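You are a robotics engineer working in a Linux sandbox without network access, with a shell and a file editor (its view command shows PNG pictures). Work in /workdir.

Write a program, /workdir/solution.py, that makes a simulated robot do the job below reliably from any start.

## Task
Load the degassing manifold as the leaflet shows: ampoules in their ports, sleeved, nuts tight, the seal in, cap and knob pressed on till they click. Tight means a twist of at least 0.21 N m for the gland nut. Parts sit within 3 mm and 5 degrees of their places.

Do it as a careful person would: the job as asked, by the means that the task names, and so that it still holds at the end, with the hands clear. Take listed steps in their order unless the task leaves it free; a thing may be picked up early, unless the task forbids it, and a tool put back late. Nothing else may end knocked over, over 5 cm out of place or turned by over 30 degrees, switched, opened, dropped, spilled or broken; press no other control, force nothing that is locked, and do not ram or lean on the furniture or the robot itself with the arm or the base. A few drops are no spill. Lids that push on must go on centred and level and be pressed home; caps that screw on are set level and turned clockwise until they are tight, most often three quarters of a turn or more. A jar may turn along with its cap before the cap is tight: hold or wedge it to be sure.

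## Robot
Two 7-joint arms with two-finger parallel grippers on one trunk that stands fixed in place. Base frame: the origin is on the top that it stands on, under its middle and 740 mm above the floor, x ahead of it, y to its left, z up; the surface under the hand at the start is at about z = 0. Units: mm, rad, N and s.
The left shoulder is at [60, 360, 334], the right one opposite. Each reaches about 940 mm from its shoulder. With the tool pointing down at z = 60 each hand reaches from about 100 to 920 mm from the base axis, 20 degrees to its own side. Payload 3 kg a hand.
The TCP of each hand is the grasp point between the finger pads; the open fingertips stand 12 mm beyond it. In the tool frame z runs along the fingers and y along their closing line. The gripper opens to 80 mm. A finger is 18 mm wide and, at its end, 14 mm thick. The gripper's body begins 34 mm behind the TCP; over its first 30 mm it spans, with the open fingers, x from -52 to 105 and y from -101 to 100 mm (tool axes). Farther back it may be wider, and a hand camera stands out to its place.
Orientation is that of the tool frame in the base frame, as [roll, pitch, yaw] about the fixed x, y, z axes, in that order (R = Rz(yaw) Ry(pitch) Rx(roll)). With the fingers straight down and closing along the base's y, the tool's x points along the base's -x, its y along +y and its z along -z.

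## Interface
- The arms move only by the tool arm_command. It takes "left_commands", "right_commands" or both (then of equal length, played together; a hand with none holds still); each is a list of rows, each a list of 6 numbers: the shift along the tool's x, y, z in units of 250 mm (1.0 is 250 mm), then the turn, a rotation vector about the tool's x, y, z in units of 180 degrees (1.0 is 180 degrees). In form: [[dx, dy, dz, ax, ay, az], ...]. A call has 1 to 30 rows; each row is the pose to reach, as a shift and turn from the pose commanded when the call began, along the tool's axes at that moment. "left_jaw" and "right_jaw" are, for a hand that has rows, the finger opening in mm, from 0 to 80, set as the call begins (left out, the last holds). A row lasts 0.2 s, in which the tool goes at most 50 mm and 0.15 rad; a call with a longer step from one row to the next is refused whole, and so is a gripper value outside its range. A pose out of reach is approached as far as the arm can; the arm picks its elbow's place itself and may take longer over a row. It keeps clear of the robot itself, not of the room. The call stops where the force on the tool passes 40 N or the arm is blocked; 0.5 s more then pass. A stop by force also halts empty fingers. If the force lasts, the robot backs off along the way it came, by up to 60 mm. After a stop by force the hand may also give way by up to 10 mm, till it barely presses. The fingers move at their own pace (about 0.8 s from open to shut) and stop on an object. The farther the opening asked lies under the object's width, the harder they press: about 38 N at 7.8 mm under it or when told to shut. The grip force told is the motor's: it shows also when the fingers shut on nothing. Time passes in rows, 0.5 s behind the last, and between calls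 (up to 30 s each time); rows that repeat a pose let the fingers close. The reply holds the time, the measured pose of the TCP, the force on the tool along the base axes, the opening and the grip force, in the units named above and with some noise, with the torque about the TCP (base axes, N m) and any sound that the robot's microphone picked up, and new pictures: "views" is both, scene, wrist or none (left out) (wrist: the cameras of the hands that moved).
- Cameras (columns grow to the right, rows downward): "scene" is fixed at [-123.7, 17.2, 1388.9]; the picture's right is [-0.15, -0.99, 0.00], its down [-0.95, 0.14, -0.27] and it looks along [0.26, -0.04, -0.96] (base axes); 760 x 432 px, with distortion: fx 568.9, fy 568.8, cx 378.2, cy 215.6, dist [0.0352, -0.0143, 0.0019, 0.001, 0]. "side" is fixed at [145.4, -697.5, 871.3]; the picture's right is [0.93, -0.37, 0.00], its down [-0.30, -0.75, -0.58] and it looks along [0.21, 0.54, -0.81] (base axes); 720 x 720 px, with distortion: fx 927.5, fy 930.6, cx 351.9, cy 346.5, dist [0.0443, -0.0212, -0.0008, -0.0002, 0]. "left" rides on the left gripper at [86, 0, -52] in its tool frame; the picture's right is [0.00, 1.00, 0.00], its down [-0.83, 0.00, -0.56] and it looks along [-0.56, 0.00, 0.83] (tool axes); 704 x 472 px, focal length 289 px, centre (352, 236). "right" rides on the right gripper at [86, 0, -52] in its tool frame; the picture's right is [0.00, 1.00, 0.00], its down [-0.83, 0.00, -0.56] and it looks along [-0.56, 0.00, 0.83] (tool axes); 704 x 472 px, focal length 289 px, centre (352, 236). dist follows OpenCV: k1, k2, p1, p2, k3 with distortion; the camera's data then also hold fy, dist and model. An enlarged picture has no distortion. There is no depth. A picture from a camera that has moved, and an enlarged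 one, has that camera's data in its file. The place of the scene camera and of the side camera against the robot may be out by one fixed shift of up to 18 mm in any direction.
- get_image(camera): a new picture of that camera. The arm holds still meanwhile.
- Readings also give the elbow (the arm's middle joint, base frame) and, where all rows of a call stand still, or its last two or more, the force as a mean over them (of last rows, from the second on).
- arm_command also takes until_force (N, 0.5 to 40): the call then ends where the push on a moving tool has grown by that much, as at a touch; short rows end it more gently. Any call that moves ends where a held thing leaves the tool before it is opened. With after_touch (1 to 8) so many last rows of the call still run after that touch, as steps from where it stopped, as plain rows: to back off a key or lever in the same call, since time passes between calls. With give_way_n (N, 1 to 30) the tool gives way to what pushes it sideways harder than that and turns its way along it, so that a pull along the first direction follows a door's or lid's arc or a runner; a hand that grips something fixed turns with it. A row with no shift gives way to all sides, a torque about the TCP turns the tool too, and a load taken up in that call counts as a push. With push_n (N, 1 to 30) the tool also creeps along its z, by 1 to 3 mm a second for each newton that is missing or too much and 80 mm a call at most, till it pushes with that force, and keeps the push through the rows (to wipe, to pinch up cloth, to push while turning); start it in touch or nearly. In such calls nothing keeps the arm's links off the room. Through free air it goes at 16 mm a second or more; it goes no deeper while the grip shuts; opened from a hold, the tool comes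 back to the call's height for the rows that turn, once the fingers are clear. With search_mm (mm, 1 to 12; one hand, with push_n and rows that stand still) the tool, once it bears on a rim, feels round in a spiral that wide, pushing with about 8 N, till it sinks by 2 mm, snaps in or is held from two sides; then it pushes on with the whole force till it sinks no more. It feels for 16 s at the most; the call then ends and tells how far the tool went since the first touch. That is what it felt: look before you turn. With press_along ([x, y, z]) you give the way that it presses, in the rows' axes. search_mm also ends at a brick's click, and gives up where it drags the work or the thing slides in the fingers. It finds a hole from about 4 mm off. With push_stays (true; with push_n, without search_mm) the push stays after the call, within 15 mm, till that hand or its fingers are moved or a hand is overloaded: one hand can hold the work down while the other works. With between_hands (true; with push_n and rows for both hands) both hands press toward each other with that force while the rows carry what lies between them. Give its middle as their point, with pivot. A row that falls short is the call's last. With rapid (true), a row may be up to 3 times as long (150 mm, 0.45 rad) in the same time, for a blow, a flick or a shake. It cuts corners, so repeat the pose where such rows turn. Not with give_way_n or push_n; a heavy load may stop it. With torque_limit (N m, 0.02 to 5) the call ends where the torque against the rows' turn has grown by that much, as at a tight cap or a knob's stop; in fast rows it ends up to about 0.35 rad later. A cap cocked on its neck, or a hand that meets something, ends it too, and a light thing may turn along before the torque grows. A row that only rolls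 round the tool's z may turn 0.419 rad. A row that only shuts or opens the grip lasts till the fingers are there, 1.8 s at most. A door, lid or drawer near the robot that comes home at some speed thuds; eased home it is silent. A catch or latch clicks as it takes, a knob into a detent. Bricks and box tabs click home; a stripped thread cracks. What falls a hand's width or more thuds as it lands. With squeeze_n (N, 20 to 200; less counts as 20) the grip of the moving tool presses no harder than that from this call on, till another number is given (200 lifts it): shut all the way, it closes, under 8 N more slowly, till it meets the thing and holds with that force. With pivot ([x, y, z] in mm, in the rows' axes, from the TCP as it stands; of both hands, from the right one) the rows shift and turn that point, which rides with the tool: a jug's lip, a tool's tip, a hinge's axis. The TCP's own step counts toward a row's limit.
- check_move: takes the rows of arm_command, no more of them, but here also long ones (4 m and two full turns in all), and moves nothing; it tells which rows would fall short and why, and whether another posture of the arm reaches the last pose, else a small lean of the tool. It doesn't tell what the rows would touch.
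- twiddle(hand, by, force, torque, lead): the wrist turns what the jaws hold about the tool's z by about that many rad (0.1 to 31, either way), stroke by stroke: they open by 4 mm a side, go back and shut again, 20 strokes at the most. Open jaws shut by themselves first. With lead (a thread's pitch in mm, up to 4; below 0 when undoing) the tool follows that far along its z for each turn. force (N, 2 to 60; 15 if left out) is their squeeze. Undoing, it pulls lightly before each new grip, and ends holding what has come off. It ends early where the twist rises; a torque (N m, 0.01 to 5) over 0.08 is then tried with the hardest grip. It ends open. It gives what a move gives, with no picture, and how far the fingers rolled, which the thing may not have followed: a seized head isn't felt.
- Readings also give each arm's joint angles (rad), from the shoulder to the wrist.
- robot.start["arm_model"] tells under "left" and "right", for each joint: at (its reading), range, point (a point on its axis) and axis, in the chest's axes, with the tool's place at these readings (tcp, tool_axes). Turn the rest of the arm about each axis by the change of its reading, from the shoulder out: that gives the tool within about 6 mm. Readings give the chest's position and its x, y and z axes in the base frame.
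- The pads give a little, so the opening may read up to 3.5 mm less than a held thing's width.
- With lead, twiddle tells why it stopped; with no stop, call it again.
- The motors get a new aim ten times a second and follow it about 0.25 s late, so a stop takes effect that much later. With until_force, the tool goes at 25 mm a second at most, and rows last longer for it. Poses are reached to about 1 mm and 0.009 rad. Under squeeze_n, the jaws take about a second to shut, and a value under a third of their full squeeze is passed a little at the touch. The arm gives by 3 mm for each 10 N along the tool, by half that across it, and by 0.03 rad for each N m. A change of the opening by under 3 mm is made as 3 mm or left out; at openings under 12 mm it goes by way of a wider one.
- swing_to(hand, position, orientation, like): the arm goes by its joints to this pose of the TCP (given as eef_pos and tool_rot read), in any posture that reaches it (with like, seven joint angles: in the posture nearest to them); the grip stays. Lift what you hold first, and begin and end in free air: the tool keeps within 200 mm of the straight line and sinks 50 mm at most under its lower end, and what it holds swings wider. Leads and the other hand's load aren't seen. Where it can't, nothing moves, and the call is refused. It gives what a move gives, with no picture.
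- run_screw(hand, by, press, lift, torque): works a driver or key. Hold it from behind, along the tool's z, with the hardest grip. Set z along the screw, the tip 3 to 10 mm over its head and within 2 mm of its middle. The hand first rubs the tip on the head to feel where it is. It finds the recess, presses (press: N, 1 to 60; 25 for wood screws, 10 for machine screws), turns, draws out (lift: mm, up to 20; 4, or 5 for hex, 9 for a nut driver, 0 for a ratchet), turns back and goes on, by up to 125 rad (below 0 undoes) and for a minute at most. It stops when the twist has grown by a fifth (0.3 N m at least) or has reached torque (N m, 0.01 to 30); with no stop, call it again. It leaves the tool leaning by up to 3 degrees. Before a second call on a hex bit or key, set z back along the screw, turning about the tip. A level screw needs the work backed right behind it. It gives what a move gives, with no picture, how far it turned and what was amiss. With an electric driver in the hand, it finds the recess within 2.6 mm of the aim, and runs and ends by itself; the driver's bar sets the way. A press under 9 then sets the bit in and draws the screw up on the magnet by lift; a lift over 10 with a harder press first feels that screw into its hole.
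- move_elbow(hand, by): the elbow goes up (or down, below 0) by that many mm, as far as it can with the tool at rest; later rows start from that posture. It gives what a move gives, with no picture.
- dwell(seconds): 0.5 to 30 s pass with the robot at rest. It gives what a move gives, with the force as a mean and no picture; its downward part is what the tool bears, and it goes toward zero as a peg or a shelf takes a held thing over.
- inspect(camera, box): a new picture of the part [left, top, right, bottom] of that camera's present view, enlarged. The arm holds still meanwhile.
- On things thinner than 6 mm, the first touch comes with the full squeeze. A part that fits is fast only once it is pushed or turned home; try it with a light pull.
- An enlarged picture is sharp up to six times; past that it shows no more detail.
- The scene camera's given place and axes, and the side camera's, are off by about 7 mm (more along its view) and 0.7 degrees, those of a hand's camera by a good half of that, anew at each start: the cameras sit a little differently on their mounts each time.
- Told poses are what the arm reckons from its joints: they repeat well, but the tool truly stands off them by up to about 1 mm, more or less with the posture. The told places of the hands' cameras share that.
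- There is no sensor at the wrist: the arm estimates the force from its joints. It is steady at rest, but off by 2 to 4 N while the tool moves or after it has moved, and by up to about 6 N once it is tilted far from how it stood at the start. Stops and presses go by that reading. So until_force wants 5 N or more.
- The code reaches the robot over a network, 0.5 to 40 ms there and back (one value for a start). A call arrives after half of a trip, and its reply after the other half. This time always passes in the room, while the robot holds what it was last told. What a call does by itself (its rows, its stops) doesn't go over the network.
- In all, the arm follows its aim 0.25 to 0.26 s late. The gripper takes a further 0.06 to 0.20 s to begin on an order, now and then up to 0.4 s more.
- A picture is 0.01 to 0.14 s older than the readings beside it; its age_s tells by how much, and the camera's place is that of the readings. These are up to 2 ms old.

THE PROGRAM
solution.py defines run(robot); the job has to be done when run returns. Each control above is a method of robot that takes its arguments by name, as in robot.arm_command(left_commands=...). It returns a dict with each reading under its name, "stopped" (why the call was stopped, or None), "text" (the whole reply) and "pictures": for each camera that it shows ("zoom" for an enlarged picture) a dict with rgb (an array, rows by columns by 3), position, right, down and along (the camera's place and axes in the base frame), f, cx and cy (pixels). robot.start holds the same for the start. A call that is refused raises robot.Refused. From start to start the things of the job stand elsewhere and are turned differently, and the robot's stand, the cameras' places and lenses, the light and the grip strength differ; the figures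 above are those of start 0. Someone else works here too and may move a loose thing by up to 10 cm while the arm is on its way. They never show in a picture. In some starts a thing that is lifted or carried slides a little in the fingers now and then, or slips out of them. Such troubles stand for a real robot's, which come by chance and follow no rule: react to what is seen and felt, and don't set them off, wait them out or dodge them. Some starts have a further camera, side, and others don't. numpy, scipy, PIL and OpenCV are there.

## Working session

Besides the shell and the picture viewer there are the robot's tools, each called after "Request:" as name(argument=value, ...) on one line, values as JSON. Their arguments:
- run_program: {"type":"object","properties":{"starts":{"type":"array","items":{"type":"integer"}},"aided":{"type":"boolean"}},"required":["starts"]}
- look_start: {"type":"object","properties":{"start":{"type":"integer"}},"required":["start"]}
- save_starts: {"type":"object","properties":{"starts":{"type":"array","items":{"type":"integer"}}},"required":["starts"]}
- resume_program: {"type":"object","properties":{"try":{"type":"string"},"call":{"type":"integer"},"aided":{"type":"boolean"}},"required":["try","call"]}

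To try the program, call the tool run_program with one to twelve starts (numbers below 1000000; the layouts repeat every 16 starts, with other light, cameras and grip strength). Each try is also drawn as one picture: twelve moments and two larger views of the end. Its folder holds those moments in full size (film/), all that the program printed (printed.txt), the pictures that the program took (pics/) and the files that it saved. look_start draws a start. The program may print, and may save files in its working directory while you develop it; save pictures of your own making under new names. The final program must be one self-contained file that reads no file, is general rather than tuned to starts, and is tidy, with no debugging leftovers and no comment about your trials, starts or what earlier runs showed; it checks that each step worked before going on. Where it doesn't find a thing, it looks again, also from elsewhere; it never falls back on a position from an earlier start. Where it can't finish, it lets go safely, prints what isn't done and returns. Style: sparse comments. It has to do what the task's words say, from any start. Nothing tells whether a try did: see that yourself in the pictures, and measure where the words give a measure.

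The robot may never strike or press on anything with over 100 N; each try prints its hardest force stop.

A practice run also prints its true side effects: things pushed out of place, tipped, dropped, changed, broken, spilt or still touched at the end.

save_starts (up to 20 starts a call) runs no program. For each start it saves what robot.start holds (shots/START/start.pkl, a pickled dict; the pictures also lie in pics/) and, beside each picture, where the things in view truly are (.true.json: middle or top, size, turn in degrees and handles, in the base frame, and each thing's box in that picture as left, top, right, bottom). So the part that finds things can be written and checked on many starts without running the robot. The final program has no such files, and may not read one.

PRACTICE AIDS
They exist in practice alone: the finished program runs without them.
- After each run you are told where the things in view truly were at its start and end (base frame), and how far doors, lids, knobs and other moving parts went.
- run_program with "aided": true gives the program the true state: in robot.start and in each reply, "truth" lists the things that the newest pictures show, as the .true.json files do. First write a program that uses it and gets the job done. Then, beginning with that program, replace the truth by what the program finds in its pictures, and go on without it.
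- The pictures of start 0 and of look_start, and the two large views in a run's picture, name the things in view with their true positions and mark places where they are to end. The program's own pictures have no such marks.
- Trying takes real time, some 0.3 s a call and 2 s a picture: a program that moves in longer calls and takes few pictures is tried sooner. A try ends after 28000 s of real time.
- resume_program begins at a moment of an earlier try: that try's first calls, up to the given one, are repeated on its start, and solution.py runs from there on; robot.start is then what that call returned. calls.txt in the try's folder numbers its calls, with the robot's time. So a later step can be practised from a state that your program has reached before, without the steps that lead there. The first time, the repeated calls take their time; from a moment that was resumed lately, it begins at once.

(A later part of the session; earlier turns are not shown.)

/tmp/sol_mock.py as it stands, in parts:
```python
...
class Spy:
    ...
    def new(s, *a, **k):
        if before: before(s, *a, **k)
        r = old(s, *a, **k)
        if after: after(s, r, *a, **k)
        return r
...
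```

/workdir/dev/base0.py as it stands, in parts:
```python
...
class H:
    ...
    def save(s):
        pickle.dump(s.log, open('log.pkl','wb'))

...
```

```bash
cd /workdir && grep -n -B3 -A6 dwell runs/061_start514/calls.txt runs/061_start523/calls.txt | cut -d/ -f2,3 | tr '\n' '|' | cut -c1-2500; echo
python3 - <<'E'
from PIL import Image, ImageDraw
import glob,os
W,H=200,134
o=Image.new("RGB",(W*10,H*12))
r=0
for s in (514,520,523):
    fs=[f for f in sorted(glob.glob(f"runs/061_start{s}/pics/*.png")) if "zoom" not in f and int(os.path.basename(f)[:3])>42]
    for i,f in enumerate(fs[:40]):
        im=Image.open(f).convert("RGB"); im.thumbnail((W,H))
        ImageDraw.Draw(im).text((3,3),f"{s} {os.path.basename(f)[:5]}",fill=(255,255,0))
        o.paste(im,((i%10)*W,(r*4+i//10)*H))
    r+=1
o.save("tmp/o.png")
E
```

```text
061_start514/calls.txt-148-148 253.6 s arm_command|061_start514/calls.txt-149-149 262.4 s swing_to|061_start514/calls.txt-150-150 264.4 s swing_to|061_start514/calls.txt:151:151 266.0 s dwell|061_start514/calls.txt-152-152 267.7 s swing_to|061_start514/calls.txt-153-153 268.4 s arm_command|061_start514/calls.txt-154-154 268.4 s get_image|061_start514/calls.txt-155-155 273.1 s swing_to|061_start514/calls.txt-156-156 275.4 s swing_to|061_start514/calls.txt-157-157 278.1 s swing_to|--|061_start523/calls.txt-144-144 175.4 s arm_command|061_start523/calls.txt-145-145 176.7 s arm_command|061_start523/calls.txt-146-146 177.9 s swing_to|061_start523/calls.txt:147:147 179.4 s dwell|061_start523/calls.txt-148-148 181.1 s swing_to|061_start523/calls.txt-149-149 181.8 s arm_command|061_start523/calls.txt-150-150 181.8 s get_image|061_start523/calls.txt-151-151 186.6 s swing_to|061_start523/calls.txt-152-152 187.3 s arm_command|061_start523/calls.txt-153-153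 187.3 s get_image|--|061_start523/calls.txt-357-357 461.6 s arm_command|061_start523/calls.txt-358-358 462.9 s arm_command|061_start523/calls.txt-359-359 464.4 s swing_to|061_start523/calls.txt:360:360 465.9 s dwell|061_start523/calls.txt-361-361 467.4 s swing_to|061_start523/calls.txt-362-362 468.1 s arm_command|061_start523/calls.txt-363-363 468.1 s get_image|061_start523/calls.txt-364-364 472.3 s swing_to|061_start523/calls.txt-365-365 473.6 s arm_command|061_start523/calls.txt-366-366 473.6 s get_image|
```

View /workdir/tmp/o.png

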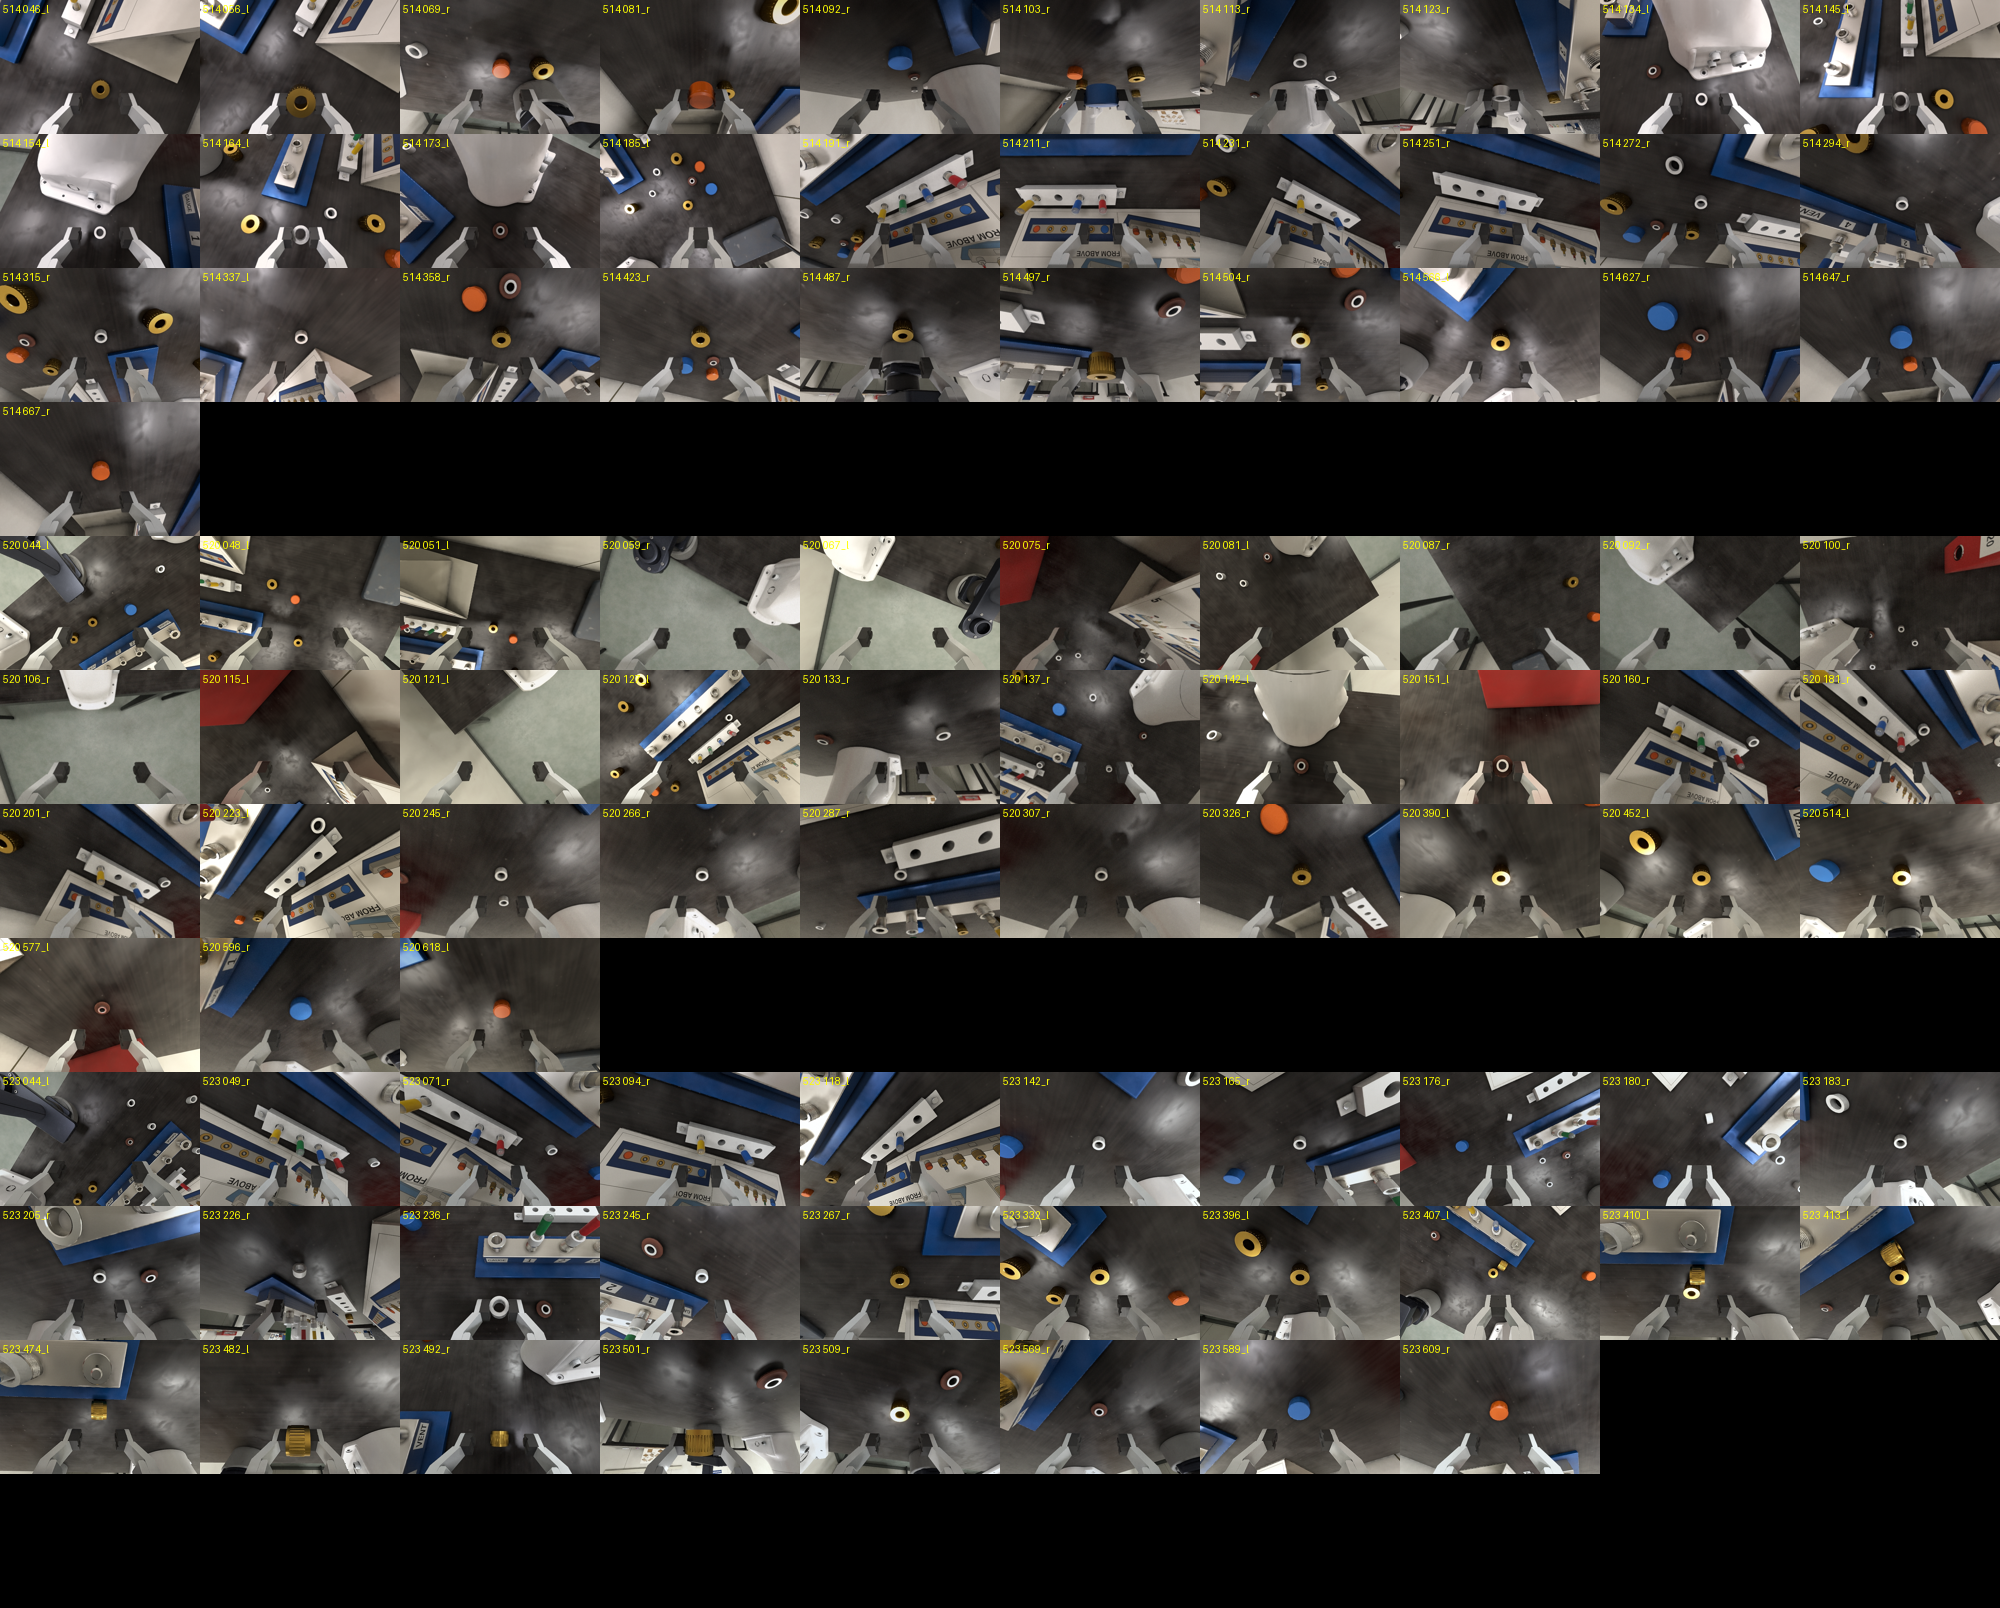

